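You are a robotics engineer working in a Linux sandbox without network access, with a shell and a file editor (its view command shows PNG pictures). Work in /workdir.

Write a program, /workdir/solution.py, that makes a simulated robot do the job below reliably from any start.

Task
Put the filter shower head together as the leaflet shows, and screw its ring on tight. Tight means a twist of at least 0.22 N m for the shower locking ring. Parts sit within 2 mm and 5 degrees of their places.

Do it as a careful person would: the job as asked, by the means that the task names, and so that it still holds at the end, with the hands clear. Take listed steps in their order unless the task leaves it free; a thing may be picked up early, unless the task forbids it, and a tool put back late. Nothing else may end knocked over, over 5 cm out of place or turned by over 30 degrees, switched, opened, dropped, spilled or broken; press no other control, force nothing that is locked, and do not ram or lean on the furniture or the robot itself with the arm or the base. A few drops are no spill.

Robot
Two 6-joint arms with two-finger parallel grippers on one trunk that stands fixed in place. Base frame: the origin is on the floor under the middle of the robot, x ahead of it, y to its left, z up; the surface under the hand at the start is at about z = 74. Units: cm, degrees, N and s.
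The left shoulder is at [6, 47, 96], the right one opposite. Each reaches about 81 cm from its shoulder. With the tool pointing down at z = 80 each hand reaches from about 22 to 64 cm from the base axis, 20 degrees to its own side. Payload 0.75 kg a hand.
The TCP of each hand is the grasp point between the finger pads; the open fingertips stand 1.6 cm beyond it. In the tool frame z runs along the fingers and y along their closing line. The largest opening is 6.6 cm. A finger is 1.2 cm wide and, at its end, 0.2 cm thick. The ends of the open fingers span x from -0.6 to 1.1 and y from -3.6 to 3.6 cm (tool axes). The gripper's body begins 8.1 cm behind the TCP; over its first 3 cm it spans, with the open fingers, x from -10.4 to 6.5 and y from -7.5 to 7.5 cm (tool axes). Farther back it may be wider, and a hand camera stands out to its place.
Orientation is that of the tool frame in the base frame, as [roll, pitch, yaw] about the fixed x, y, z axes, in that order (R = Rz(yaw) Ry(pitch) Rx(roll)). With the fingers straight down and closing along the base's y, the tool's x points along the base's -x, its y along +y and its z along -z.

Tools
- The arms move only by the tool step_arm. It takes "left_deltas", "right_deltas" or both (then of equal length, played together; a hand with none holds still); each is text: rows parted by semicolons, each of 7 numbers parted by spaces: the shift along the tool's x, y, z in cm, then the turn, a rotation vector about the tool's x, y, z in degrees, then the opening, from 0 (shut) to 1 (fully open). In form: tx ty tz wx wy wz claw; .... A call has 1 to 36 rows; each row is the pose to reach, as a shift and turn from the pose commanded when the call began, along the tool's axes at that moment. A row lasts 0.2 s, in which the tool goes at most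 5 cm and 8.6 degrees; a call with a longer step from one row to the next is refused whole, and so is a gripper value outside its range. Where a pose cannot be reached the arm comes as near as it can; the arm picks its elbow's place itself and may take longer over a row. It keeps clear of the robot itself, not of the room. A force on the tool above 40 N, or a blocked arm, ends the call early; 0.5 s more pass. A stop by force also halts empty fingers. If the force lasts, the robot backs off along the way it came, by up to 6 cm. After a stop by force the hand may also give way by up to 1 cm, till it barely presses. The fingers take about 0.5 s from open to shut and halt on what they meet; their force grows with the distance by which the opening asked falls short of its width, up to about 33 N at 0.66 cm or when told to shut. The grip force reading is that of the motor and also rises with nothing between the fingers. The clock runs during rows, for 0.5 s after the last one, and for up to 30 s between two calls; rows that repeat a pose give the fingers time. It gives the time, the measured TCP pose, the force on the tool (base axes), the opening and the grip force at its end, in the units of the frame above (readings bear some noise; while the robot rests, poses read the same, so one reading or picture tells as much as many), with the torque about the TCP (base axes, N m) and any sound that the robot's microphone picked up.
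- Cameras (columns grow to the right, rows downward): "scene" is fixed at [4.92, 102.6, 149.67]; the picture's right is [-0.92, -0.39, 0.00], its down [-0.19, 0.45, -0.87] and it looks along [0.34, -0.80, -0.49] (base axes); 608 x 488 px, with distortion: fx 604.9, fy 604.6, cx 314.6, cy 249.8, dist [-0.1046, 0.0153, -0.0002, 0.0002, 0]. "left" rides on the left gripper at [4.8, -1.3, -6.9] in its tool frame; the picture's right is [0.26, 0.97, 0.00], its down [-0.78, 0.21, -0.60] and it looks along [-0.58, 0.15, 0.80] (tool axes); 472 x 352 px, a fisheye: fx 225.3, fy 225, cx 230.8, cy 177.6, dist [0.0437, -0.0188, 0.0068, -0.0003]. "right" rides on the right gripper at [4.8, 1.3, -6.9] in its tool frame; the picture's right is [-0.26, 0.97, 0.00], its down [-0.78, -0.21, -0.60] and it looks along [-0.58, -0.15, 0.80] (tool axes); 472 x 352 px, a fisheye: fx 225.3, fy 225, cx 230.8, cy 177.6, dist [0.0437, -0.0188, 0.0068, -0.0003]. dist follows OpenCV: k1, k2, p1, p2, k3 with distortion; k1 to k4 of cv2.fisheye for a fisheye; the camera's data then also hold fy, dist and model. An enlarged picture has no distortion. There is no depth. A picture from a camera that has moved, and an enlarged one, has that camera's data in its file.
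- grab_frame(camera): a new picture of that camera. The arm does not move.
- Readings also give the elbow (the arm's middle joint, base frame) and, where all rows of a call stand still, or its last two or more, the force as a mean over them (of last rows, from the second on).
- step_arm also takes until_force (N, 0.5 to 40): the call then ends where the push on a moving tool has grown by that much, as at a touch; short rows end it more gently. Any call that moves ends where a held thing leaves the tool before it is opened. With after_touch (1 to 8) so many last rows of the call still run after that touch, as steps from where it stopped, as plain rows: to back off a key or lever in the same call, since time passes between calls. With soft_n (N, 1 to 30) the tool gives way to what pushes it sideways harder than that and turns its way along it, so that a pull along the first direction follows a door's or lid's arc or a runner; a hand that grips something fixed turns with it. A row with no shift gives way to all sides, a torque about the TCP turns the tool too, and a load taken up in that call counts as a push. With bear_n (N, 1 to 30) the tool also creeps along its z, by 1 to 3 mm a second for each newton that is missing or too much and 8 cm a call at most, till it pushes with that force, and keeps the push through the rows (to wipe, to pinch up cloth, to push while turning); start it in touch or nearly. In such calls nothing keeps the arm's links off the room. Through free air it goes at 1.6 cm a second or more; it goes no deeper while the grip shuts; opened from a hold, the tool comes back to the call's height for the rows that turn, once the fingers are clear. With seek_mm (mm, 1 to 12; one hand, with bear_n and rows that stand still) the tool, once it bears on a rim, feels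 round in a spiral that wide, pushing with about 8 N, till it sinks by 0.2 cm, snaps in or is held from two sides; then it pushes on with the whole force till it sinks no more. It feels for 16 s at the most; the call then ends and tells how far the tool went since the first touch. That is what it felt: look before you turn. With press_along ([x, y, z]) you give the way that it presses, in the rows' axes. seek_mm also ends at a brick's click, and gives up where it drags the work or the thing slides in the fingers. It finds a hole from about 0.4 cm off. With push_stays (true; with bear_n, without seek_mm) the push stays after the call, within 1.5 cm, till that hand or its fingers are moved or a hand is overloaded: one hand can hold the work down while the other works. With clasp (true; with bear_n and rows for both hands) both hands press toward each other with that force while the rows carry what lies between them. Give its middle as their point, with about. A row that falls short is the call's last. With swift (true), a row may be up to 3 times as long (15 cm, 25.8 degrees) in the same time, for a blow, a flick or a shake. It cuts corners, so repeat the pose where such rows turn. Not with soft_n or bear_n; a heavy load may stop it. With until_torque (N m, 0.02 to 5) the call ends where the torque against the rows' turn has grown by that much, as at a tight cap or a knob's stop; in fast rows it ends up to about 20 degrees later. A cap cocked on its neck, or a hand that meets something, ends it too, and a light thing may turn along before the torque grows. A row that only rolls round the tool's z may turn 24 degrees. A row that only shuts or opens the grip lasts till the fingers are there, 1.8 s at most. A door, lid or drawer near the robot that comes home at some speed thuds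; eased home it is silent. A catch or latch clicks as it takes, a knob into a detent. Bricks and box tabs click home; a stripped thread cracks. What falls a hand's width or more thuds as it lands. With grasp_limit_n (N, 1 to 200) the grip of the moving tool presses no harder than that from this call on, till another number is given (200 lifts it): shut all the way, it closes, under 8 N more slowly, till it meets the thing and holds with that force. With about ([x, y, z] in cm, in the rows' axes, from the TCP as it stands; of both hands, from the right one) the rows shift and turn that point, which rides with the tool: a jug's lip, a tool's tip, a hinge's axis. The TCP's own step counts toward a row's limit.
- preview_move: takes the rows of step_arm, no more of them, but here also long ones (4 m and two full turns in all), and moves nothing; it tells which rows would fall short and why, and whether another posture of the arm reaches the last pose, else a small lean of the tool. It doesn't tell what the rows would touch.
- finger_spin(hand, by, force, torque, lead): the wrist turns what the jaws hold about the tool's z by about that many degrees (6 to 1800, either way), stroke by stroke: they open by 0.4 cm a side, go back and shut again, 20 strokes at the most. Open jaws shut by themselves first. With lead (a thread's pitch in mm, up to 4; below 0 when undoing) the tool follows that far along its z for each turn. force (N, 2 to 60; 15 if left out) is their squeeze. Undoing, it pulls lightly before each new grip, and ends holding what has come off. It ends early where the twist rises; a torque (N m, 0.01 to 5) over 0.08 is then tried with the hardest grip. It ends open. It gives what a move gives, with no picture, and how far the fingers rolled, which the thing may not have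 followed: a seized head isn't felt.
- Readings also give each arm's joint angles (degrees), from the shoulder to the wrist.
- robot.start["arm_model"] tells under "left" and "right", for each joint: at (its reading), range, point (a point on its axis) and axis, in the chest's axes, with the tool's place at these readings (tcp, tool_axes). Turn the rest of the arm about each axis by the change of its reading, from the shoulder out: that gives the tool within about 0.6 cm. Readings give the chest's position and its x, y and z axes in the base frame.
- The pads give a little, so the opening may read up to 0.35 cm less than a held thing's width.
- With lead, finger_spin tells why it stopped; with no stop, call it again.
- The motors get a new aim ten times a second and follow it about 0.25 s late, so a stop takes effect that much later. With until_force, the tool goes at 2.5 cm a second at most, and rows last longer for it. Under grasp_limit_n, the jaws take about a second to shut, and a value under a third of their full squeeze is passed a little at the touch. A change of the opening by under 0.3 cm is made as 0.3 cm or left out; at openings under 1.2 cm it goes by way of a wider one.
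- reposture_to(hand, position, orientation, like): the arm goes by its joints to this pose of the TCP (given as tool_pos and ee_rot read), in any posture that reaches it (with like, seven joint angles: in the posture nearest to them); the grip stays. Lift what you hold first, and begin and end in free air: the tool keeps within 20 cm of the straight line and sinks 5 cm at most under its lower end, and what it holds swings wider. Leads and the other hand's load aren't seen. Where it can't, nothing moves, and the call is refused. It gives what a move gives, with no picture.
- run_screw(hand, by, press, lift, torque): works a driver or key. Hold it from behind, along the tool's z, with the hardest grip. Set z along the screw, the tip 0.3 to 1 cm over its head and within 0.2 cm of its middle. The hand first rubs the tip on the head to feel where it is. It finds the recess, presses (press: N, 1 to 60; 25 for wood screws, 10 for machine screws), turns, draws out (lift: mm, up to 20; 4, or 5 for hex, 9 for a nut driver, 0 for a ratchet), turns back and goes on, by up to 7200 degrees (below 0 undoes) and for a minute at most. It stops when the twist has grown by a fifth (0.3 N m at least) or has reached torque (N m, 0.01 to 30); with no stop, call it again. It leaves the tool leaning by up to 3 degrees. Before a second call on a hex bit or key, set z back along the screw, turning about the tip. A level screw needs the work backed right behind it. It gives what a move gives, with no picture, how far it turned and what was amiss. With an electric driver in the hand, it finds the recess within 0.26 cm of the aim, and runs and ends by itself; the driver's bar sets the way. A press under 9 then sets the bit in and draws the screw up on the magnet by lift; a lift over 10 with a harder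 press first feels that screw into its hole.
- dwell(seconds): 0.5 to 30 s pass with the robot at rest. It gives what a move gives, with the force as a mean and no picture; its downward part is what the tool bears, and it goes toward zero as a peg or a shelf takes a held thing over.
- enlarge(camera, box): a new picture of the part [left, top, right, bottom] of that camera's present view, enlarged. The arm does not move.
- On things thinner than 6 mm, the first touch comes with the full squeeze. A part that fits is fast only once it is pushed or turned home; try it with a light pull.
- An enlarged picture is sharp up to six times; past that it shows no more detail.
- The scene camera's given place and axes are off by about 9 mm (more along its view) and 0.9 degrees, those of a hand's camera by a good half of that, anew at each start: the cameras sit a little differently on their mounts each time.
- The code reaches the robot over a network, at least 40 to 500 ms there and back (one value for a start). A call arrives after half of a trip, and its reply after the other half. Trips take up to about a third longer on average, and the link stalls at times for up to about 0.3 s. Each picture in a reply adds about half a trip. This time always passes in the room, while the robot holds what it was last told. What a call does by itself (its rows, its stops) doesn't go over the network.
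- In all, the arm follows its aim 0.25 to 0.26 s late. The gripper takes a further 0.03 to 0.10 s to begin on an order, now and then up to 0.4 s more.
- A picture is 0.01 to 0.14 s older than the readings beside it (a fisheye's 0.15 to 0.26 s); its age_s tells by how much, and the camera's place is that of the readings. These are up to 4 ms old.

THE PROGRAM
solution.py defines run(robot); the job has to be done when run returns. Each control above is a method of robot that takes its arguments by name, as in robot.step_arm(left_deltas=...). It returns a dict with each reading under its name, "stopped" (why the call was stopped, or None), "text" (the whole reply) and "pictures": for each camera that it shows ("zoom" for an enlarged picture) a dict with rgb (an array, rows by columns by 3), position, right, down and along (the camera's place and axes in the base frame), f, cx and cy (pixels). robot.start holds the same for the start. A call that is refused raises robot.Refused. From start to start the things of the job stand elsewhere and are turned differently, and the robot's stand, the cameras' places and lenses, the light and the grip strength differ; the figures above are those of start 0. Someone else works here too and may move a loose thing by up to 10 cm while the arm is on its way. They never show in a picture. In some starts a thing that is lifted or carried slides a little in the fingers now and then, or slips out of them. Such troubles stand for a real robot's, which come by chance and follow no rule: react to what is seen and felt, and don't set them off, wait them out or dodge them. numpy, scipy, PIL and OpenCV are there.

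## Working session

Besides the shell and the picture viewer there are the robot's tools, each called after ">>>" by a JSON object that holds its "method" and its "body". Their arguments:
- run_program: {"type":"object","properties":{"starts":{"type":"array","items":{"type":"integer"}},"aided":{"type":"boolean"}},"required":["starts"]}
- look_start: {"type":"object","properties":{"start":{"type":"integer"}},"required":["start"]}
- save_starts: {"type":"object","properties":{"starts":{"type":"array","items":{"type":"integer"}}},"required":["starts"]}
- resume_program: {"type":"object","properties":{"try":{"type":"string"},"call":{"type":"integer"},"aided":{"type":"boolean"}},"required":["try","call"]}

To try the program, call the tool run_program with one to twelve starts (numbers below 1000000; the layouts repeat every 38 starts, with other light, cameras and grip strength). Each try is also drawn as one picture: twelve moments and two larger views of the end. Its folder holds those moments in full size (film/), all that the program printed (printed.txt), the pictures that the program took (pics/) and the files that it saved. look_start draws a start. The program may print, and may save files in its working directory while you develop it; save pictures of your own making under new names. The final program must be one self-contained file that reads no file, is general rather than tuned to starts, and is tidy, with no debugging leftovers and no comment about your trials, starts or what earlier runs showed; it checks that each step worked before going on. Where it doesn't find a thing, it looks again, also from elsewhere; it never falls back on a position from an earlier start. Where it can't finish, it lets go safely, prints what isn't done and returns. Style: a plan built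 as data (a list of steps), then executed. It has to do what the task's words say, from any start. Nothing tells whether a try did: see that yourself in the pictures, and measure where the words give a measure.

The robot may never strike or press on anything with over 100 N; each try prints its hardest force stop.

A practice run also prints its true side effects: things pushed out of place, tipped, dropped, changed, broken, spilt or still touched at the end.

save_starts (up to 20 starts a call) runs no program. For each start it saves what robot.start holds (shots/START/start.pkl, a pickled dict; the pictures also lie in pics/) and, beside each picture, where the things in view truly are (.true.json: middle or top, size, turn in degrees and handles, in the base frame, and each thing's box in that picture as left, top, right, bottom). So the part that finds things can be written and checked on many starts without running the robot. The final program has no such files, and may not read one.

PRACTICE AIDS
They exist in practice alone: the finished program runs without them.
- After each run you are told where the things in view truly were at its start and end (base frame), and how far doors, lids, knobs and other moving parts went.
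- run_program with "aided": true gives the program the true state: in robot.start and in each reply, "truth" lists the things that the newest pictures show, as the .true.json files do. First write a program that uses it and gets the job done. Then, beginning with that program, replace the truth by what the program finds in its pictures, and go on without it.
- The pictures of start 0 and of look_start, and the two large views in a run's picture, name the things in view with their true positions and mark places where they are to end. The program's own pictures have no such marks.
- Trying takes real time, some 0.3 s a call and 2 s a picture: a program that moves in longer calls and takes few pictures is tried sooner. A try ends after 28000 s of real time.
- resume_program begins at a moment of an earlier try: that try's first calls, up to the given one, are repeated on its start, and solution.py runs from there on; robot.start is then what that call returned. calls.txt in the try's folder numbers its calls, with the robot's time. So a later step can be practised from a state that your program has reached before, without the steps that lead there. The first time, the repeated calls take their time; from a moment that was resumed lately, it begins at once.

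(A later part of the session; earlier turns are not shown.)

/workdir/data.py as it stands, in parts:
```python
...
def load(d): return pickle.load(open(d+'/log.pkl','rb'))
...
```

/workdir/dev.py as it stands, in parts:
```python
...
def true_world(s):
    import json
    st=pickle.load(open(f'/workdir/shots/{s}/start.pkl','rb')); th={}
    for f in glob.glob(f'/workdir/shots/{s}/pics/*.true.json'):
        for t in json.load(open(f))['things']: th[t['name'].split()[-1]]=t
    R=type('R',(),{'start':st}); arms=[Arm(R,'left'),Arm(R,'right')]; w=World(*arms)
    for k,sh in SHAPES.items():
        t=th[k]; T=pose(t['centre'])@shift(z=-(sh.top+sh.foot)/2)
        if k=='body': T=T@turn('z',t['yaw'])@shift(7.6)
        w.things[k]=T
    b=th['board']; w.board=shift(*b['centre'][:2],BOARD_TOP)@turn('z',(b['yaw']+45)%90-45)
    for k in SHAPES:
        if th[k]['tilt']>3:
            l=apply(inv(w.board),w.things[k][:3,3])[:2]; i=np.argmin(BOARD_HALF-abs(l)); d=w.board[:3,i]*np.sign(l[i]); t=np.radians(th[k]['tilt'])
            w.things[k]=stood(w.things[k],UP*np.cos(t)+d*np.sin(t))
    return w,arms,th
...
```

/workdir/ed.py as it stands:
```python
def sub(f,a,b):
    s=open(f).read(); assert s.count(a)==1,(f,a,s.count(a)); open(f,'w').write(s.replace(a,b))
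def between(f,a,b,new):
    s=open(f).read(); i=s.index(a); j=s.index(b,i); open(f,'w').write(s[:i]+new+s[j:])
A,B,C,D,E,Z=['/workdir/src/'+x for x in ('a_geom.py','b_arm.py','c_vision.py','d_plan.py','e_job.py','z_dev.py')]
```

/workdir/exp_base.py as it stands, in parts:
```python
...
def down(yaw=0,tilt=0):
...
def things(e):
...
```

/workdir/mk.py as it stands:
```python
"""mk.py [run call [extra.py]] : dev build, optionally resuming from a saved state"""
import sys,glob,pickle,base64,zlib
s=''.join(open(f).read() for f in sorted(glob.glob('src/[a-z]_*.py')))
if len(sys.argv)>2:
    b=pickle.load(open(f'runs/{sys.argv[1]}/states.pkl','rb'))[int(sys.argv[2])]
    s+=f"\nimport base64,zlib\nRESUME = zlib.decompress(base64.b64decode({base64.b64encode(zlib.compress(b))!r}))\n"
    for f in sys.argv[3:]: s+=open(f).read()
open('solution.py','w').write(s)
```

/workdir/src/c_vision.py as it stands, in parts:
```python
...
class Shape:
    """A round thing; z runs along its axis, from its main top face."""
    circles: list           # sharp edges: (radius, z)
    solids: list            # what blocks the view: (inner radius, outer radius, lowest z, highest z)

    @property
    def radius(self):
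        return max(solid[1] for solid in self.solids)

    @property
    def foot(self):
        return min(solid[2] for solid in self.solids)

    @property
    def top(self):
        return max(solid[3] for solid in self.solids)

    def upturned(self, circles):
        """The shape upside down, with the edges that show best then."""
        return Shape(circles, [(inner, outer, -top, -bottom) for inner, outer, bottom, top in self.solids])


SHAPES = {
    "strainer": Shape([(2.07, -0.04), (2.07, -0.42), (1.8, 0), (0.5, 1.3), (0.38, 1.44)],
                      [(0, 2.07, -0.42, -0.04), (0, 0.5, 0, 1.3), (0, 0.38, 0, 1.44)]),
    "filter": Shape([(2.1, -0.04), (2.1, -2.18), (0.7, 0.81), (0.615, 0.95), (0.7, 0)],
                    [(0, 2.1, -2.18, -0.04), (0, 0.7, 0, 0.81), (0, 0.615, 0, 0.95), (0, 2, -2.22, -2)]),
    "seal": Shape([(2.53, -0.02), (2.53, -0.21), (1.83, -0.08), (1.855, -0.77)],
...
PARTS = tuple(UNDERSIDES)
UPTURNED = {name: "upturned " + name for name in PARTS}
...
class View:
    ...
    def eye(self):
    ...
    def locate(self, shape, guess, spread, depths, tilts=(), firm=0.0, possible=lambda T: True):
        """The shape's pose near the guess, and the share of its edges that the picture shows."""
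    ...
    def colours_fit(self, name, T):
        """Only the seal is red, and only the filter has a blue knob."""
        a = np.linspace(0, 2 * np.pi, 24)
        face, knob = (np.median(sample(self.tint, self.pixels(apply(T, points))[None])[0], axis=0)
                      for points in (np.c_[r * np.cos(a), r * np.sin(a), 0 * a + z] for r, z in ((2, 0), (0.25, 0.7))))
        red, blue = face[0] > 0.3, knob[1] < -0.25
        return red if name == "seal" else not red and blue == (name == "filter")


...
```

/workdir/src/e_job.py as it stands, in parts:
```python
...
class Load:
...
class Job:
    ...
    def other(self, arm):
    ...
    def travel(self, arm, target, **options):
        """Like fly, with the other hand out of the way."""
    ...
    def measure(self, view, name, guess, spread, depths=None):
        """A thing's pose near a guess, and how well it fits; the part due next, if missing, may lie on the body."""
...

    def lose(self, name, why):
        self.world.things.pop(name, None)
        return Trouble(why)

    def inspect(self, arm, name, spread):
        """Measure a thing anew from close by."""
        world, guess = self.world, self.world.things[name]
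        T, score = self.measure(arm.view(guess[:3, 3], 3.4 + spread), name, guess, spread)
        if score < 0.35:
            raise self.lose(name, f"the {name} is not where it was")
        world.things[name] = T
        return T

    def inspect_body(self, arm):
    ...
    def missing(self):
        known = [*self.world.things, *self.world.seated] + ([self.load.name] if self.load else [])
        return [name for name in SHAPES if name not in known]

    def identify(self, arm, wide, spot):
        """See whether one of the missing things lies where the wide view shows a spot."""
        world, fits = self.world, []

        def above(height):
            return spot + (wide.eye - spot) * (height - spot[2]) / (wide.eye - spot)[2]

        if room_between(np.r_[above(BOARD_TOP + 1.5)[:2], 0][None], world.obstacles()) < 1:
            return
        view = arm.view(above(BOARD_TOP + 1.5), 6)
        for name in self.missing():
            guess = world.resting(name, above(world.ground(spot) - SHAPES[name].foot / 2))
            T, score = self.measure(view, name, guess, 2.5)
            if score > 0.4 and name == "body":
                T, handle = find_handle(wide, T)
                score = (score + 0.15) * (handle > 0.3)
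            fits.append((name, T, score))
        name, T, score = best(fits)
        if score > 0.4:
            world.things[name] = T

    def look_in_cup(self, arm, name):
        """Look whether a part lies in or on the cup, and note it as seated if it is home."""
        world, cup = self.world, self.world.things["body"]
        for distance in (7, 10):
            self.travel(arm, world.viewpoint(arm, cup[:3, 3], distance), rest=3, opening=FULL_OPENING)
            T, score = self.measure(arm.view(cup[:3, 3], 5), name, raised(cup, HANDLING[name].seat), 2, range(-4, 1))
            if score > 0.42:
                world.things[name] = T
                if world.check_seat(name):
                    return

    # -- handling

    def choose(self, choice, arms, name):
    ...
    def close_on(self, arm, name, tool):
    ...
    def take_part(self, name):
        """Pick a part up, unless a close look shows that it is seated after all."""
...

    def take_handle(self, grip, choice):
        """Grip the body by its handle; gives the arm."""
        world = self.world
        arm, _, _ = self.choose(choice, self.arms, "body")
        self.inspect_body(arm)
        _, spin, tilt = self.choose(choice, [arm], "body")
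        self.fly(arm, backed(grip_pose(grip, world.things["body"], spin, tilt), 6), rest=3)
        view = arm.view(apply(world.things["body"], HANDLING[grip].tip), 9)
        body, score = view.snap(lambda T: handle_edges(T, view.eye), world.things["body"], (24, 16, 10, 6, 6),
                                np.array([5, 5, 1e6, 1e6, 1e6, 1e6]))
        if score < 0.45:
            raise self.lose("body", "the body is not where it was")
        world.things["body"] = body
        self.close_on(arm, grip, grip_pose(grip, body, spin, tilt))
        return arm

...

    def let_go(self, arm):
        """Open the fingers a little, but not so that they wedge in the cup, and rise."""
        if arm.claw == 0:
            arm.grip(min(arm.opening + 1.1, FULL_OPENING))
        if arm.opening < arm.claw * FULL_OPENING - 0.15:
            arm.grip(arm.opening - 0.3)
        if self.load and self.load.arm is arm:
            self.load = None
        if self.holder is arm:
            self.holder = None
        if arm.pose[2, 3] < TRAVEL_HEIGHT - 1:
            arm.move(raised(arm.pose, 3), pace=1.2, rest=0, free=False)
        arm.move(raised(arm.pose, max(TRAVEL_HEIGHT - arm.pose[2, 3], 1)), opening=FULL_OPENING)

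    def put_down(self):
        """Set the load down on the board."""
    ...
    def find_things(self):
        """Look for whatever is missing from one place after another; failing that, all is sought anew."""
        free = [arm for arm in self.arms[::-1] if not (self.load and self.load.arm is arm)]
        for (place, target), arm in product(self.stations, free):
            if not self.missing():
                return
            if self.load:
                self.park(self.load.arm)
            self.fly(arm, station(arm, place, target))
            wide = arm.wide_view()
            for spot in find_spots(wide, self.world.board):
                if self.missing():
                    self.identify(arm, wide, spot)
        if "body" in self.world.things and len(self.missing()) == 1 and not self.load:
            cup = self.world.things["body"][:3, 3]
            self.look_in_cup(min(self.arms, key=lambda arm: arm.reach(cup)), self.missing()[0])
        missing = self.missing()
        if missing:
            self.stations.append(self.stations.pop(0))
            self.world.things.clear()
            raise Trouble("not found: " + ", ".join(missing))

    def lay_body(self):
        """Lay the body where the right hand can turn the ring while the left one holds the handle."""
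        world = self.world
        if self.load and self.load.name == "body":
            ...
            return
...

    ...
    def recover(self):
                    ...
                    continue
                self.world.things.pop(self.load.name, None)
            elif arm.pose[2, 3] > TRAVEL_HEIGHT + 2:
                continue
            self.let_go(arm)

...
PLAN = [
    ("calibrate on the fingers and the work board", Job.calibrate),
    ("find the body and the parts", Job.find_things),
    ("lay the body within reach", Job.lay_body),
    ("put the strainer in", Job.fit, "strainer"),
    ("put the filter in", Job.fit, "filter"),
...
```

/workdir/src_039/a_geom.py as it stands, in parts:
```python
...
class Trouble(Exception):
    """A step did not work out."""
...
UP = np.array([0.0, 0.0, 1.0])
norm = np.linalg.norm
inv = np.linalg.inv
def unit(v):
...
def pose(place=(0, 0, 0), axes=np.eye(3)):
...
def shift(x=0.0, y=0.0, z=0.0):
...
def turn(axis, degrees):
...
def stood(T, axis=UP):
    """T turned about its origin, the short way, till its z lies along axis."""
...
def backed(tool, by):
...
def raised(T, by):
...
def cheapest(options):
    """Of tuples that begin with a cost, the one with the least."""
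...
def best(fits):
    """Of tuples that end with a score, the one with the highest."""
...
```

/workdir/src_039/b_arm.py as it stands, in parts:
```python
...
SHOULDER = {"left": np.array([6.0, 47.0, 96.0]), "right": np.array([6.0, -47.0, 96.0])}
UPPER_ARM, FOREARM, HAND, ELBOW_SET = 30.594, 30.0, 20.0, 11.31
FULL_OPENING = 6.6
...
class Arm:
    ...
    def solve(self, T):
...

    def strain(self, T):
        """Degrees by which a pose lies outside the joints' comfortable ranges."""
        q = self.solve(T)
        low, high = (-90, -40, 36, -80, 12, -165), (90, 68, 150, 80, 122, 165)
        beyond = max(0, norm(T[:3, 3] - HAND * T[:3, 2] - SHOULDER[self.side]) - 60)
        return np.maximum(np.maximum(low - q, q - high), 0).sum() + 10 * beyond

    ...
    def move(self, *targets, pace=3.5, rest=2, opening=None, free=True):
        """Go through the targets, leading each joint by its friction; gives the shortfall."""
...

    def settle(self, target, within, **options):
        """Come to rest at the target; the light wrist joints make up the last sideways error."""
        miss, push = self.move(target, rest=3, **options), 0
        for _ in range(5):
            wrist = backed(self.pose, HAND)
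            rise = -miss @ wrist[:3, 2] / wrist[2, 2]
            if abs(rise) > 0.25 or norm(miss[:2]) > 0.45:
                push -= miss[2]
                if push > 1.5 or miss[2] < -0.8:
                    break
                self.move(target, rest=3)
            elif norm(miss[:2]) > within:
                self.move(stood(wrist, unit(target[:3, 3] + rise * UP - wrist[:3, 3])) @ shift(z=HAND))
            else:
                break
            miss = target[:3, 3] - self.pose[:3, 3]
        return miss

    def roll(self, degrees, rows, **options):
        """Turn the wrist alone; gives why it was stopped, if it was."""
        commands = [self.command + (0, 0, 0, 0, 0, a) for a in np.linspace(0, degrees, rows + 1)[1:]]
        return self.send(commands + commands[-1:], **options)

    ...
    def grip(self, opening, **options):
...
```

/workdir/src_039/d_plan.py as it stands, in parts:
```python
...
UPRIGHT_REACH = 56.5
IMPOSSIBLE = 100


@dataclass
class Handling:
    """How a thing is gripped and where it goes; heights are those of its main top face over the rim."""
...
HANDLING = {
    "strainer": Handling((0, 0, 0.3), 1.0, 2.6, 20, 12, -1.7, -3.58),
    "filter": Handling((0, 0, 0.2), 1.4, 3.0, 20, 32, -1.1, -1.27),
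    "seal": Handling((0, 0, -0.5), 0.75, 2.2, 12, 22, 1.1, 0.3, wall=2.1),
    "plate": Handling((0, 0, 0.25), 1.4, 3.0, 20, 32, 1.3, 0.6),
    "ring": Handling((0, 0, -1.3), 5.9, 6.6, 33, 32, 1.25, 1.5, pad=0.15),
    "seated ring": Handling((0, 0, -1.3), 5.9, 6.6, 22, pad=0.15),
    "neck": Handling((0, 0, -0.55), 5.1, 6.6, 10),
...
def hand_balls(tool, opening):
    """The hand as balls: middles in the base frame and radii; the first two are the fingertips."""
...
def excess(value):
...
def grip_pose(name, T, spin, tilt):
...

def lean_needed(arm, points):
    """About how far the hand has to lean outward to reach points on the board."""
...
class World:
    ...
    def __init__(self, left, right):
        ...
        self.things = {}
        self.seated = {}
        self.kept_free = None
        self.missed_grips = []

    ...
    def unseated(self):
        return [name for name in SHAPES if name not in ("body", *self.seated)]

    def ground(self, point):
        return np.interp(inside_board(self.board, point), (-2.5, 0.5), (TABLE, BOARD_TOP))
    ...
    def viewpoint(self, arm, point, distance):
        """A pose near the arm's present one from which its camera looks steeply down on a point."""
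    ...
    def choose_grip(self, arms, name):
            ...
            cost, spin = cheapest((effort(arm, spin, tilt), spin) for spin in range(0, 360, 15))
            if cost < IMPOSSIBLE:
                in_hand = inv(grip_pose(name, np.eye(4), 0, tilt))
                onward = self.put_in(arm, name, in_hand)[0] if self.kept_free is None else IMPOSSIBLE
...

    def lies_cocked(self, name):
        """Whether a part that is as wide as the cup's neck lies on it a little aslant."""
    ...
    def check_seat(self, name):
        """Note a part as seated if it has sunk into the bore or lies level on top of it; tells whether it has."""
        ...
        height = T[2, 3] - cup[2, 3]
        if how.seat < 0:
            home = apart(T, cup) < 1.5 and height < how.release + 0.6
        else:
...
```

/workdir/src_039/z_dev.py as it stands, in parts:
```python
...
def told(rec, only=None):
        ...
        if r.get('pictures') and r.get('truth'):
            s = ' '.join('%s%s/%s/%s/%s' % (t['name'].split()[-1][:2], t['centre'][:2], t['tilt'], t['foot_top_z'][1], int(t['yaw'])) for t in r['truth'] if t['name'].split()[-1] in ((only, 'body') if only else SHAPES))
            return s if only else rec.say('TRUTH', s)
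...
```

View /workdir/pics/m.png

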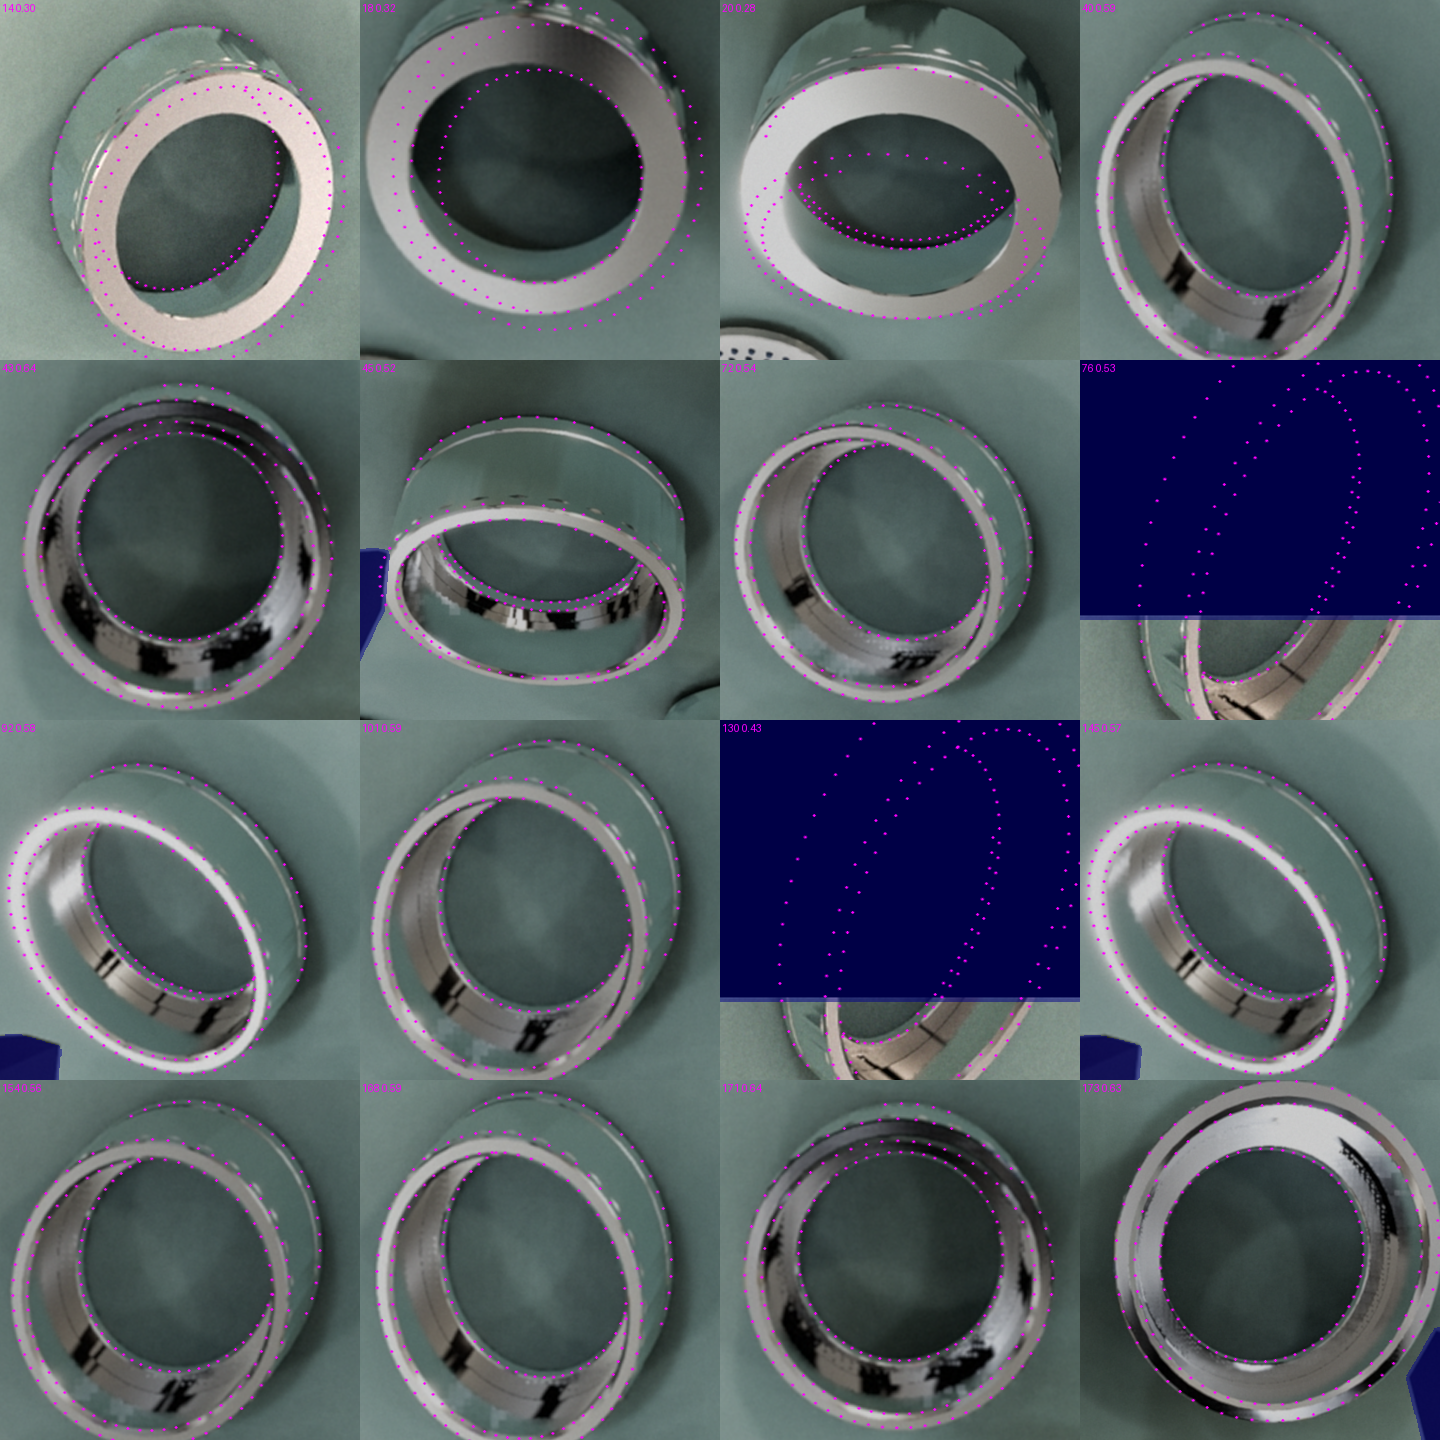

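```bash
cd /workdir; python3 - <<'E'
from ed import *
# arms
sub(B,'''    def strain(self, T):
        """Degrees by which a pose lies outside the joints' comfortable ranges."""
        q = self.solve(T)
        low, high = (-90, -40, 36, -80, 12, -165), (90, 68, 150, 80, 122, 165)
''','''    def strain(self, T, roll=80):
        """Degrees by which a pose lies outside the joints' comfortable ranges."""
        q = self.solve(T)
        low, high = (-90, -40, 36, -roll, 12, -165), (90, 68, 150, roll, 122, 165)
''')
between(B,'    def settle(','    def roll(','''    def settle(self, target, within, **options):
        """Come to rest at the target; the light wrist joints make up the last sideways error."""
        back = UP if target[2, 2] < -0.3 else -target[:3, 2]
        axes = stood(pose(), back)[:3, :3]
        miss, push = self.move(target, rest=3, **options) @ axes, 0
        for _ in range(5):
            wrist = backed(self.pose, HAND)
            rise = -(axes @ miss) @ wrist[:3, 2] / (back @ wrist[:3, 2])
            if abs(rise) > 0.25 or norm(miss[:2]) > 0.45:
                push -= miss[2]
                if push > 1.5 or miss[2] < -0.8:
                    break
                self.move(target, rest=3)
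            elif norm(miss[:2]) > within:
                self.move(stood(wrist, unit(target[:3, 3] + rise * back - wrist[:3, 3])) @ shift(z=HAND))
            else:
                break
            miss = (target[:3, 3] - self.pose[:3, 3]) @ axes
        return miss

''')
sub(C,'''        return red if name == "seal" else not red and blue == (name == "filter")''','''        return red if "seal" in name else not red and blue == (name == "filter")''')
# planning
sub(D,'''IMPOSSIBLE = 100
''','''IMPOSSIBLE = 100
MEETING = (44, 0, 95)
''')
sub(D,'''    "seated ring":''','''    "upturned strainer": Handling((0, 0, -0.4), 4.1, 5.8, 20),
    "upturned filter": Handling((0, 0, 0.7), 4.2, 5.8, 20),
    "upturned seal": Handling((0, 0, 0.25), 0.55, 2.2, 12, wall=2.1),
    "upturned plate": Handling((0, 0, -0.4), 5.1, 6.6, 20),
    "upturned ring": Handling((0, 0, 0.65), 5.9, 6.6, 33, pad=0.15),
    "seated ring":''')
sub(D,'''        self.seated = {}
''','''        self.seated = {}
        self.fallen = set()
''')
sub(D,'''        return [name for name in SHAPES if name not in ("body", *self.seated)]
''','''        return [name for name in PARTS if name not in self.seated]

    def sides(self, name):
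        """The names under which a thing may be found: one that has fallen may lie upside down."""
        return [name] + ([UPTURNED[name]] if name in self.fallen & set(PARTS) else [])
''')
sub(D,'''    def lies_cocked(self, name):''','''    def choose_meeting(self, giver, taker, held, name, in_hand):
        """How two hands meet for one to take a part from the other's far side: the giver's pose, the taker's spin."""
        facing, options = stood(pose(MEETING), unit(SHOULDER[giver.side] - SHOULDER[taker.side])), []
        for own, spin in product(range(0, 360, 15), range(0, 360, 30)):
            T = facing @ turn("z", own)
            giving, taking = T @ inv(in_hand), grip_pose(name, T @ turn("x", 180), spin, 0)
            ones, sizes = hand_balls(giving, HANDLING[held].width)
            others, radii = hand_balls(taking, HANDLING[name].approach)
            gap = (norm(ones[:, None] - others, axis=2) - radii - sizes[:, None]).min()
            cost = 10 * excess(3 - gap) + sum(IMPOSSIBLE * arm.strain(T, roll=150) + norm(arm.solve(T)[3:]) / 100
                                              for arm, T in ((giver, giving), (taker, taking)))
            options.append((cost, giving, spin))
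        return cheapest(options)[1:]

    def lies_cocked(self, name):''')
E
cat > t50.py <<'E'
from dev import *
w,arms,th=true_world(0)
for held,name in [(UPTURNED[n],n) for n in PARTS]+[(n,UPTURNED[n]) for n in PARTS]:
  for tilt in (0,30):
    g,t=arms; ih=inv(grip_pose(held,np.eye(4),0,tilt))
    tool,spin=w.choose_meeting(g,t,held,name,ih); T=tool@ih@turn('x',180); tk=grip_pose(name,T,spin,0)
    ones,sizes=hand_balls(tool,HANDLING[held].width); others,radii=hand_balls(tk,HANDLING[name].approach)
    print(held,tilt,spin,g.solve(tool).round(),t.solve(tk).round(),t.solve(backed(tk,9)).round(),'gap',(norm(ones[:,None]-others,axis=2)-radii-sizes[:,None]).min().round(2),'low',(ones[:,2]-sizes).min().round(),(others[:,2]-radii).min().round(), 'cam',tool[:3,0].round(1),tk[:3,0].round(1))
E
python3 t50.py
```

```text
Traceback (most recent call last):
  File "/workdir/t50.py", line 2, in <module>
    w,arms,th=true_world(0)
              ~~~~~~~~~~^^^
  File "/workdir/dev.py", line 20, in true_world
    t=th[k]; T=pose(t['centre'])@shift(z=-(sh.top+sh.foot)/2)
      ~~^^^
KeyError: 'upturned strainer'
```

```bash
cd /workdir; sed -i "s/    for k,sh in SHAPES.items():/    for k,sh in list(SHAPES.items())[:6]:/; s/    for k in SHAPES:/    for k in list(SHAPES)[:6]:/" dev.py; python3 t50.py
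```

```text
upturned strainer 0 270 [ -34.   40.   92. -114.   65.   47.] [ 33.  40.  94. 114.  66.  41.] [ 23.  34. 105. 108.  75.  38.] gap 1.4 low 87.0 84.0 cam [-1. -0. -0.] [0. 0. 1.]
upturned strainer 30 90 [-39.  28.  92. -80.  37. -61.] [ 33.  39.  93. 114.  66. -63.] [ 23.  34. 105. 108.  75. -66.] gap 1.36 low 91.0 88.0 cam [-0.2 -0.5  0.8] [-1.   0.  -0.3]
upturned filter 0 90 [ -33.   39.   94. -114.   67.  -41.] [ 33.  40.  93. 114.  66. -48.] [ 23.  34. 105. 108.  75. -51.] gap 2.04 low 84.0 87.0 cam [-0. -0.  1.] [-1.  0.  0.]
upturned filter 30 90 [-38.  26.  94. -81.  38. -59.] [ 33.  39.  93. 114.  66. -63.] [ 23.  34. 105. 108.  75. -66.] gap 2.14 low 91.0 88.0 cam [-0.2 -0.5  0.8] [-1.   0.  -0.3]
upturned seal 0 0 [ -34.   40.   97. -116.   67.    7.] [ 33.  40.  88. 112.  65.   1.] [ 23.  34. 101. 107.  74.  -2.] gap 2.05 low 85.0 88.0 cam [-0.7 -0.   0.7] [-0.7 -0.   0.7]
upturned seal 30 0 [-40.  25.  98. -85.  36. -56.] [ 33.  42.  87. 112.  65.  31.] [ 23.  36.  99. 107.  74.  27.] gap 2.1 low 91.0 85.0 cam [-0.2 -0.5  0.8] [-0.3 -0.   1. ]
upturned plate 0 270 [ -34.   40.   92. -114.   65.   47.] [ 33.  40.  94. 114.  66.  41.] [ 23.  34. 105. 108.  75.  38.] gap 1.88 low 87.0 84.0 cam [-1. -0. -0.] [0. 0. 1.]
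upturned plate 30 90 [-39.  28.  92. -80.  37. -61.] [ 33.  39.  93. 114.  66. -63.] [ 23.  34. 105. 108.  75. -66.] gap 1.75 low 91.0 88.0 cam [-0.2 -0.5  0.8] [-1.   0.  -0.3]
upturned ring 0 90 [ -33.   39.   94. -114.   67.  -41.] [ 35.  41.  91. 115.  65. -47.] [ 25.  35. 103. 109.  74. -51.] gap 2.81 low 84.0 87.0 cam [-0. -0.  1.] [-1.  0.  0.]
upturned ring 30 90 [-38.  26.  94. -81.  38. -60.] [ 35.  41.  91. 115.  65. -62.] [ 25.  35. 103. 109.  74. -66.] gap 2.49 low 91.0 88.0 cam [-0.2 -0.5  0.8] [-1.   0.  -0.3]
strainer 0 90 [ -33.   40.   94. -114.   66.  -41.] [ 34.  40.  92. 114.  65. -47.] [ 24.  34. 104. 108.  75. -51.] gap 1.91 low 84.0 87.0 cam [-0. -0.  1.] [-1.  0.  0.]
strainer 30 0 [-40.  25.  99. -97.  30. -32.] [ 34.  40.  92. 115.  66.  12.] [ 24.  35. 104. 108.  75.   9.] gap 1.62 low 91.0 85.0 cam [-0.4 -0.5  0.7] [-0.5 -0.   0.9]
filter 0 270 [ -33.   40.   93. -114.   66.   48.] [ 33.  39.  94. 114.  67.  41.] [ 22.  34. 106. 107.  76.  38.] gap 2.39 low 87.0 84.0 cam [-1. -0. -0.] [0. 0. 1.]
filter 30 90 [-38.  27.  93. -81.  38. -60.] [ 33.  39.  94. 114.  67. -63.] [ 22.  34. 105. 107.  76. -66.] gap 2.34 low 91.0 88.0 cam [-0.2 -0.5  0.8] [-1.   0.  -0.3]
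seal 0 0 [ -35.   41.   95. -117.   66.    7.] [ 32.  40.  90. 112.  66.   1.] [ 22.  34. 101. 106.  75.  -2.] gap 1.96 low 85.0 88.0 cam [-0.7 -0.   0.7] [-0.7 -0.   0.7]
seal 30 0 [ -42.   25.  102. -103.   29.  -26.] [ 32.  41.  89. 112.  66.  16.] [ 22.  35. 101. 106.  75.  12.] gap 2.01 low 90.0 86.0 cam [-0.4 -0.5  0.7] [-0.5 -0.   0.9]
plate 0 90 [ -33.   40.   94. -114.   66.  -41.] [ 34.  40.  92. 114.  65. -47.] [ 24.  34. 104. 108.  75. -51.] gap 2.25 low 84.0 87.0 cam [-0. -0.  1.] [-1.  0.  0.]
plate 30 90 [-38.  27.  93. -81.  38. -60.] [ 34.  40.  92. 114.  65. -62.] [ 24.  34. 104. 108.  74. -66.] gap 1.94 low 91.0 88.0 cam [-0.2 -0.5  0.8] [-1.   0.  -0.3]
ring 0 270 [ -35.   41.   91. -115.   65.   47.] [ 33.  39.  94. 114.  67.  41.] [ 23.  34. 106. 107.  76.  38.] gap 2.81 low 87.0 84.0 cam [-1. -0. -0.] [0. 0. 1.]
ring 30 90 [-40.  28.  90. -79.  36. -62.] [ 33.  39.  94. 114.  67. -63.] [ 22.  34. 105. 107.  75. -66.] gap 2.49 low 91.0 88.0 cam [-0.2 -0.5  0.8] [-1.   0.  -0.3]
```

```bash
cd /workdir; python3 - <<'E'
from ed import *
sub(C,'''    def upturned(self, circles):''','''    @property
    def middle(self):
        return (self.foot + self.top) / 2

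    def upturned(self, circles):''')
sub(D,'''        return [name] + ([UPTURNED[name]] if name in self.fallen & set(PARTS) else [])
''','''        part = part_of(name)
        return [part, UPTURNED[part]] if part in PARTS and part in self.fallen else [name]
''')
sub(D,'''def lean_needed(arm, points):''','''def part_of(name):
    return name.removeprefix("upturned ")


def lean_needed(arm, points):''')
sub(D,'''            if cost < IMPOSSIBLE:
                in_hand = inv(grip_pose(name, np.eye(4), 0, tilt))''','''            if cost < IMPOSSIBLE and name in PARTS:
                in_hand = inv(grip_pose(name, np.eye(4), 0, tilt))''')
sub(D,'''        if how.seat < 0:
''','''        if name not in PARTS:
            return False
        if how.seat < 0:
''')
sub(E,'''    def lose(self, name, why):''','''    def measure_sides(self, view, name, guess, *limits):
        """Like measure, for each way up that the thing may lie; gives its name that way first."""
        guesses = {side: raised(guess, SHAPES[name].middle - SHAPES[side].middle) for side in self.world.sides(name)}
        return best((side, *self.measure(view, side, T, *limits)) for side, T in guesses.items())

    def lose(self, name, why):''')
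sub(E,'''        T, score = self.measure(arm.view(guess[:3, 3], 3.4 + spread), name, guess, spread)
        if score < 0.35:
            raise self.lose(name, f"the {name} is not where it was")
        world.things[name] = T
        return T
''','''        side, T, score = self.measure_sides(arm.view(guess[:3, 3], 3.4 + spread), name, guess, spread)
        if score < 0.35:
            raise self.lose(name, f"the {name} is not where it was")
        world.things[side] = T
        if side != name:
            raise self.lose(name, f"the {part_of(name)} lies the other way up")
        return T
''')
sub(E,'''        return [name for name in SHAPES if name not in known]''','''        return [name for name in (*PARTS, "body") if name not in map(part_of, known)]''')
sub(E,'''            T, score = self.measure(view, name, guess, 2.5)
''','''            name, T, score = self.measure_sides(view, name, guess, 2.5)
''')
sub(E,'''        world, cup = self.world, self.world.things["body"]
        for distance in (7, 10):
            self.travel(arm, world.viewpoint(arm, cup[:3, 3], distance), rest=3, opening=FULL_OPENING)
            T, score = self.measure(arm.view(cup[:3, 3], 5), name, raised(cup, HANDLING[name].seat), 2, range(-4, 1))
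            if score > 0.42:
                world.things[name] = T
                if world.check_seat(name):
                    return
''','''        world, cup = self.world, self.world.things["body"]
        guess = raised(cup, HANDLING[name].seat)
        for distance in (7, 10):
            self.travel(arm, world.viewpoint(arm, cup[:3, 3], distance), rest=3, opening=FULL_OPENING)
            side, T, score = self.measure_sides(arm.view(cup[:3, 3], 5), name, guess, 2, range(-4, 1))
            if score > 0.42:
                world.forget(name)
                world.things[side] = T
                if world.check_seat(side):
                    return
''')
sub(D,'''    def ground(self, point):''','''    def forget(self, name):
        for side in self.sides(name):
            self.things.pop(side, None)

    def ground(self, point):''')
sub(E,'''    def take_handle(self, grip, choice):''','''    def hand_over(self, name):
        """Pass the load to the other hand, which takes it from its far side, as the thing of that name."""
        giver, taker = self.load.arm, self.other(self.load.arm)
        tool, spin = self.world.choose_meeting(giver, taker, self.load.name, name, self.load.in_hand)
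        self.travel(giver, tool, rest=3)
        giver.move(tool, rest=3)
        T = giver.pose @ self.load.in_hand @ turn("x", 180)
        try:
            for distance, spread in ((9, 3), (3.5, 1)):
                for _ in range(2):
                    taker.move(backed(grip_pose(name, T, spin, 0), distance), rest=3, opening=FULL_OPENING)
                view = taker.view(T[:3, 3], 3.4 + spread)
                T, score = view.locate(SHAPES[name], T, spread, range(-spread, spread + 1), (10, 20))
                if score < 0.42:
                    raise Trouble(f"the {name} does not show in the other hand")
            self.close_on(taker, name, grip_pose(name, T, spin, 0))
            self.load = Load(taker, name, inv(taker.pose) @ T)
        finally:
            empty = self.other(self.load.arm)
            self.loosen(empty)
            empty.move(backed(empty.pose, 3), pace=0.8, rest=0, free=False)
            empty.move(backed(empty.pose, 6), opening=FULL_OPENING)

    def take_handle(self, grip, choice):''')
sub(E,'''    def let_go(self, arm):
        """Open the fingers a little, but not so that they wedge in the cup, and rise."""
        if arm.claw == 0:
            arm.grip(min(arm.opening + 1.1, FULL_OPENING))
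        if arm.opening < arm.claw * FULL_OPENING - 0.15:
            arm.grip(arm.opening - 0.3)
        if self.load''','''    def loosen(self, arm):
        """Open the fingers a little, but not so that they wedge in the cup."""
        if arm.claw == 0:
            arm.grip(min(arm.opening + 1.1, FULL_OPENING))
        if arm.opening < arm.claw * FULL_OPENING - 0.15:
            arm.grip(arm.opening - 0.3)

    def let_go(self, arm):
        self.loosen(arm)
        if self.load''')
sub(E,'''            self.world.things.clear()
''','''            self.world.things.clear()
            self.world.fallen.update(missing)
''')
sub(E,'''    def lay_body(self):''','''    def turn_parts_up(self):
        """Turn the parts that lie upside down over, by passing them from hand to hand."""
        for name, upturned in UPTURNED.items():
            if upturned in self.world.things:
                if self.load:
                    self.put_down()
                self.take_part(upturned)
            if self.load and self.load.name == upturned:
                self.hand_over(name)

    def lay_body(self):''')
sub(E,'''                self.world.things.pop(self.load.name, None)
''','''                self.world.things.pop(self.load.name, None)
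                self.world.fallen.add(part_of(self.load.name))
''')
sub(E,'''    ("lay the body within reach", Job.lay_body),''','''    ("turn fallen parts right side up", Job.turn_parts_up),
    ("lay the body within reach", Job.lay_body),''')
# dev
sub(Z,'''if t['name'].split()[-1] in ((only, 'body') if only else SHAPES))''','''if t['name'].split()[-1] in ((only.split()[-1], 'body') if only else SHAPES))''')
E
python3 - <<'E'
import pickle
print(sorted(pickle.load(open('/workdir/runs/040_start97/states.pkl','rb'))))
E
grep -n "DONE" runs/040_start97/trace.txt | head -5; sed -n 25,45p runs/040_start97/calls.txt; cat xs9.py
```

```text
[0, 8, 16, 29, 41, 48, 109, 169, 176, 241, 311, 327, 332, 346, 355, 359, 386, 393, 399]
13:  7   10.6 DONE calibrate on the fingers and the work board from call 0
39: 15   12.4 DONE find the body and the parts from call 8
68: 40   54.2 DONE find the body and the parts from call 29
213:168  189.3 DONE find the body and the parts from call 109
427:326  363.4 DONE find the body and the parts from call 311
25 38.1 s step_arm
26 41.2 s step_arm
27 42.6 s step_arm
28 44.1 s step_arm
29 45.5 s step_arm
30 48.1 s step_arm
31 48.3 s enlarge
32 48.8 s enlarge
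33 49.5 s enlarge
34 50.2 s enlarge
35 50.9 s enlarge
36 54.2 s step_arm
37 54.5 s enlarge
38 55.0 s enlarge
39 55.7 s enlarge
40 56.4 s enlarge
41 57.1 s enlarge
42 60.7 s step_arm
43 63.8 s step_arm
44 64.0 s enlarge
45 67.9 s step_arm

def _try(job):
    name = 'seal'
    for _ in range(2):
        if job.world.lies_cocked(name): job.centre(name)
    print('seated', list(job.world.seated))
PLAN[:] = [('try centring', _try)]
TRIES = 1
Job.give_up = lambda job: None
```

```bash
cd /workdir; cat > xs11.py <<'E'

_restore = restore
def restore(job, blob):
    _restore(job, blob); job.world.fallen = {'ring'}
del PLAN[4:]
TRIES = 2
E
python3 mk.py 040_start97 29 xs11.py
```

```text
(no output)
```

>>> {"method": "resume_program", "body": {"try": "040_start97", "call": 29, "aided": true}}

```text
start 97: the program ran to its end; ended at 176 s after 77 calls; force stops 0; side effects: none; picture: runs/041_start97/film.png
truly, at the start (base frame, cm): hand shower body middle [47.2, 11.4, 77.5], turned -60.0 degrees; mesh strainer middle [34.6, -3.1, 75.5], turned 6.0 degrees; bead filter middle [57.0, 23.5, 76.8], turned 167.0 degrees; shower seal middle [59.5, 0.5, 75.6], turned 76.0 degrees; spray plate middle [48.9, -11.1, 76.1], turned -110.0 degrees; shower locking ring middle [44.2, -3.3, 76.2], turned -85.0 degrees; green work board middle [50.0, 4.7, 74.6], turned -85.0 degrees
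truly, at the end (base frame, cm): hand shower body middle [41.5, 2.3, 77.5], turned -83.0 degrees; mesh strainer middle [34.6, -3.1, 75.5], turned 6.0 degrees; bead filter middle [57.0, 23.5, 76.8], turned 167.0 degrees; shower seal middle [59.5, 0.4, 75.6], turned 76.0 degrees; spray plate middle [48.9, -11.1, 76.1], turned -110.0 degrees; shower locking ring middle [42.3, -23.5, 75.0], turned -80.0 degrees; green work board middle [50.0, 4.7, 74.6], turned -85.0 degrees; shower head leaflet middle [79.8, -4.0, 87.3], turned -96.0 degrees
```

```bash
cd /workdir; cut -c1-200 runs/041_start97/trace.txt | grep -v "fit .* 0\.[0-2]" | head -80
```

```text
  0   48.1       move r [ 30. -16. 110.] miss [-0.1   0.08 -0.  ] q [ 55. -15. 104. -10.  57.  41.] 
  6   55.7       move l [ 30.  16. 110.] miss [ 0.22 -0.15 -0.33] q [-55. -15. 104.   7.  57. -42.] 
 12   62.7       move r [ 30. -14. 104.] miss [ 0.05  0.01 -0.1 ] q [42.  4. 92. 23. 79. 21.] 
 16   62.7    fit ring 0.31 [57.25 23.89 76.05] [-2.3 -1.6] moved [ 2.29  2.7  -1.11]
 17   68.9       move l [ 30.  14. 104.] miss [-0.06  0.05  0.14] q [-42.   5.  92. -26.  78. -23.] 
 22   74.9       move r [ 40. -20. 104.] miss [ 0.28 -0.07 -0.2 ] q [ 37.  -7. 109.   2.  42.  18.] 
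 25   74.9    fit ring 0.38 [41.72  4.1  76.05] [ -4.  -17.3] moved [ 1.24  1.63 -1.11]
 25   74.9 DONE find the body and the parts from call 0
 25   74.9 choose upturned ring left (315, 0)
 26   80.2       move r [ 28. -36.  98.] miss [-0.05 -0.04 -0.06] q [ 26. -20. 126.  -2.  72.  25.] 
 27   83.0       move l [40.5  3.1 85.4] miss [-0.1   0.05  0.25] q [-52.  48.  55.   2.  75.  -8.] 
 28   83.0    fit ring 0.39 [40.51  2.84 76.02] [-30.7   3.3] moved [-0.27 -0.42 -1.09]
 28   83.0 choose upturned ring left (315, 0)
 29   85.8       move l [41.   2.5 81. ] miss [0.04 0.13 0.21] q [-52.  56.  47.   1.  78.  -7.] 
 30   85.8    fit upturned ring 0.53 [40.75  2.7  75.25] [ 1.  -0.5] moved [-0.08 -0.14 -0.04]
 30   85.8    calib left [-0.19 -0.22  0.48  0.09  0.94 -0.24] [40.72  2.66 75.23] [ 0.7 -0.5]
 31   87.9       move l [40.9  2.5 80. ] miss [ 0.16 -0.11  0.32] q [-52.  55.  51.   0.  74.  -7.] 
 32   89.8       move l [40.9  2.5 77.5] miss [-0.12 -0.05 -0.34] q [-51.  57.  51.  -1.  71.  -6.] 
 33   91.4       move l [40.9  2.5 77.5] miss [-0.1   0.05 -0.04] q [-52.  57.  51.  -0.  71.  -7.] 
 34   93.0    grip left 0.0 -> 5.71 32.7
 35   94.7       move l [40.9  2.5 80. ] miss [-0.01  0.03  0.28] q [-52.  56.  50.  -0.  74.  -7.] [2.5, -2.5, -6.5]
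 36  100.8       move l [44.   2.3 94.8] miss [-0.02 -0.12 -0.03] q [ -33.   39.   94. -114.   66.  -42.] 
 37  102.3       move l [44.   2.3 94.8] miss [-0.03  0.09 -0.11] q [ -33.   39.   94. -114.   66.  -42.] 
 38  107.1       move r [44.2 -9.4 95.1] miss [ 0.21 -0.11  0.87] q [ 25.  35. 103. 105.  73. -36.] 
 39  108.8       move r [44.2 -9.4 95.1] miss [ 0.02 -0.08  0.2 ] q [ 25.  34. 103. 106.  73. -37.] 
 41  111.3       move r [44.6 -2.4 94.5] miss [-0.05  0.06  0.12] q [ 32.  40.  91. 105.  67. -31.] 
 42  112.8       move r [44.6 -2.4 94.5] miss [-0.03  0.    0.03] q [ 32.  40.  90. 105.  66. -30.] 
 44  114.7       move r [44.6 -1.3 94.4] miss [ 0.06  0.01 -0.18] q [ 33.  40.  90. 107.  65. -31.] 
 45  116.9       move r [44.5  1.2 94.4] miss [-0.06 -0.06 -0.03] q [ 36.  43.  86. 108.  62. -29.] 
 46  118.4    grip right 0.0 -> 5.78 33.0
 47  120.8    grip left 6.6 -> 6.6 0.1
 48  122.5       move l [44.1  5.1 94.7] miss [ 0.07  0.07 -0.13] q [ -30.   37.   98. -112.   68.  -41.] [12.0, -8.3, -7.8]
 49  124.0       move l [44.  11.  94.9] miss [ 0.06 -0.01 -0.24] q [ -23.   34.  105. -108.   75.  -39.] 
 49  124.0 DONE turn fallen parts right side up from call 26
 50  128.6       move l [28. 36. 98.] miss [-0.01 -0.18 -0.39] q [-26. -20. 125.  -0.  73. -25.] 
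 51  133.2       move r [ 41.9 -22.8  78.7] miss [-0.06 -0.09 -0.1 ] q [ 34.  31. 101.  -3.  47.   3.] 
 52  133.2    held ring [ 0.16 -0.02  0.28] [-0.   0.2]
 53  136.3       move r [ 41.9 -22.9  76.2] miss [-0.12 -0.09  0.04] q [ 34.  34. 100.  -3.  45.   3.] [-10.1, -7.2, 4.1]
 54  137.8    grip right 6.6 -> 6.6 0.1
 55  139.2       move r [ 42.1 -22.7  79.2] miss [ 0.01 -0.01  0.16] q [34. 31. 99. -3. 49.  2.] [-1.8, 0.1, -8.5]
 56  141.1       move r [ 42.1 -22.7  87. ] miss [-0.06  0.15 -0.13] q [34. 22. 96. -2. 61.  2.] 
 56  141.1 PUTDOWN
 56  141.1 LIE 8.2 [42.08 -5.34 79.8 ] -80.0 []
 56  141.1 choose body left (0, 10)
 57  143.9       move r [ 28. -36.  98.] miss [-0.04 -0.14 -0.21] q [ 27. -20. 126.  -3.  73.  25.] 
 58  146.9       move l [46.1 10.8 93.8] miss [-0.18 -0.01  1.22] q [-42.  33.  68.  -0.  67. -30.] 
 60  146.9    handle 0.73 -57.75
 60  146.9 choose body left (0, 10)
 61  150.8       move l [47.2 10.5 83.5] miss [-0.11 -0.17  0.07] q [-40.  41.  72.  -4.  56.  20.] 
 62  150.8    hsnap 0.73 [-0.06 -0.04  0.  ]
 63  152.5       move l [47.5  9.9 80.1] miss [-0.05 -0.01 -0.03] q [-41.  45.  71.  -4.  53.  19.] 
 64  154.7       move l [47.7  9.5 77.6] miss [ 0.02  0.17 -0.06] q [-41.  48.  70.  -4.  51.  19.] 
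 65  156.0       move l [47.7  9.5 77.6] miss [ 0.05 -0.05  0.01] q [-41.  48.  70.  -3.  52.  19.] 
 66  157.6    grip left 0.0 -> 2.35 32.8
 67  160.8       move l [47.6  9.5 83.2] miss [ 0.17 -0.13  0.67] q [-41.  44.  68.  -3.  59.  18.] [2.4, -1.9, -10.1]
 68  163.6       move l [41.  -0.  83.2] miss [ 0.19 -0.17  0.58] q [-52.  50.  56.  -4.  65.  30.] 
 69  166.9       move l [41.  -0.  77.7] miss [-0.  -0.2  0.1] q [-52.  54.  57.  -4.  59.  31.] [-7.4, 8.5, 3.3]
 70  168.7    grip left 3.45 -> 3.46 0.0
 71  168.7 OPENED bo[41.5, 2.3]/0/79.8/-83
 72  170.4       move l [41.1  0.1 80.6] miss [-0.4   0.13 -0.31] q [-52.  52.  56.  -4.  62.  30.] [10.8, -12.7, -5.1]
 73  172.0       move l [41.5 -0.1 87. ] miss [-0.13 -0.09 -0.09] q [-52.  48.  52.  -3.  70.  30.] 
 73  172.0 PUTDOWN
 74  174.5       move l [39.7  0.9 93.5] miss [0.14 0.09 0.02] q [-54.  38.  58.   0.  71.  75.] 
 76  174.5    handle 0.6 -81.0
 76  174.5 DONE lay the body within reach from call 50
```

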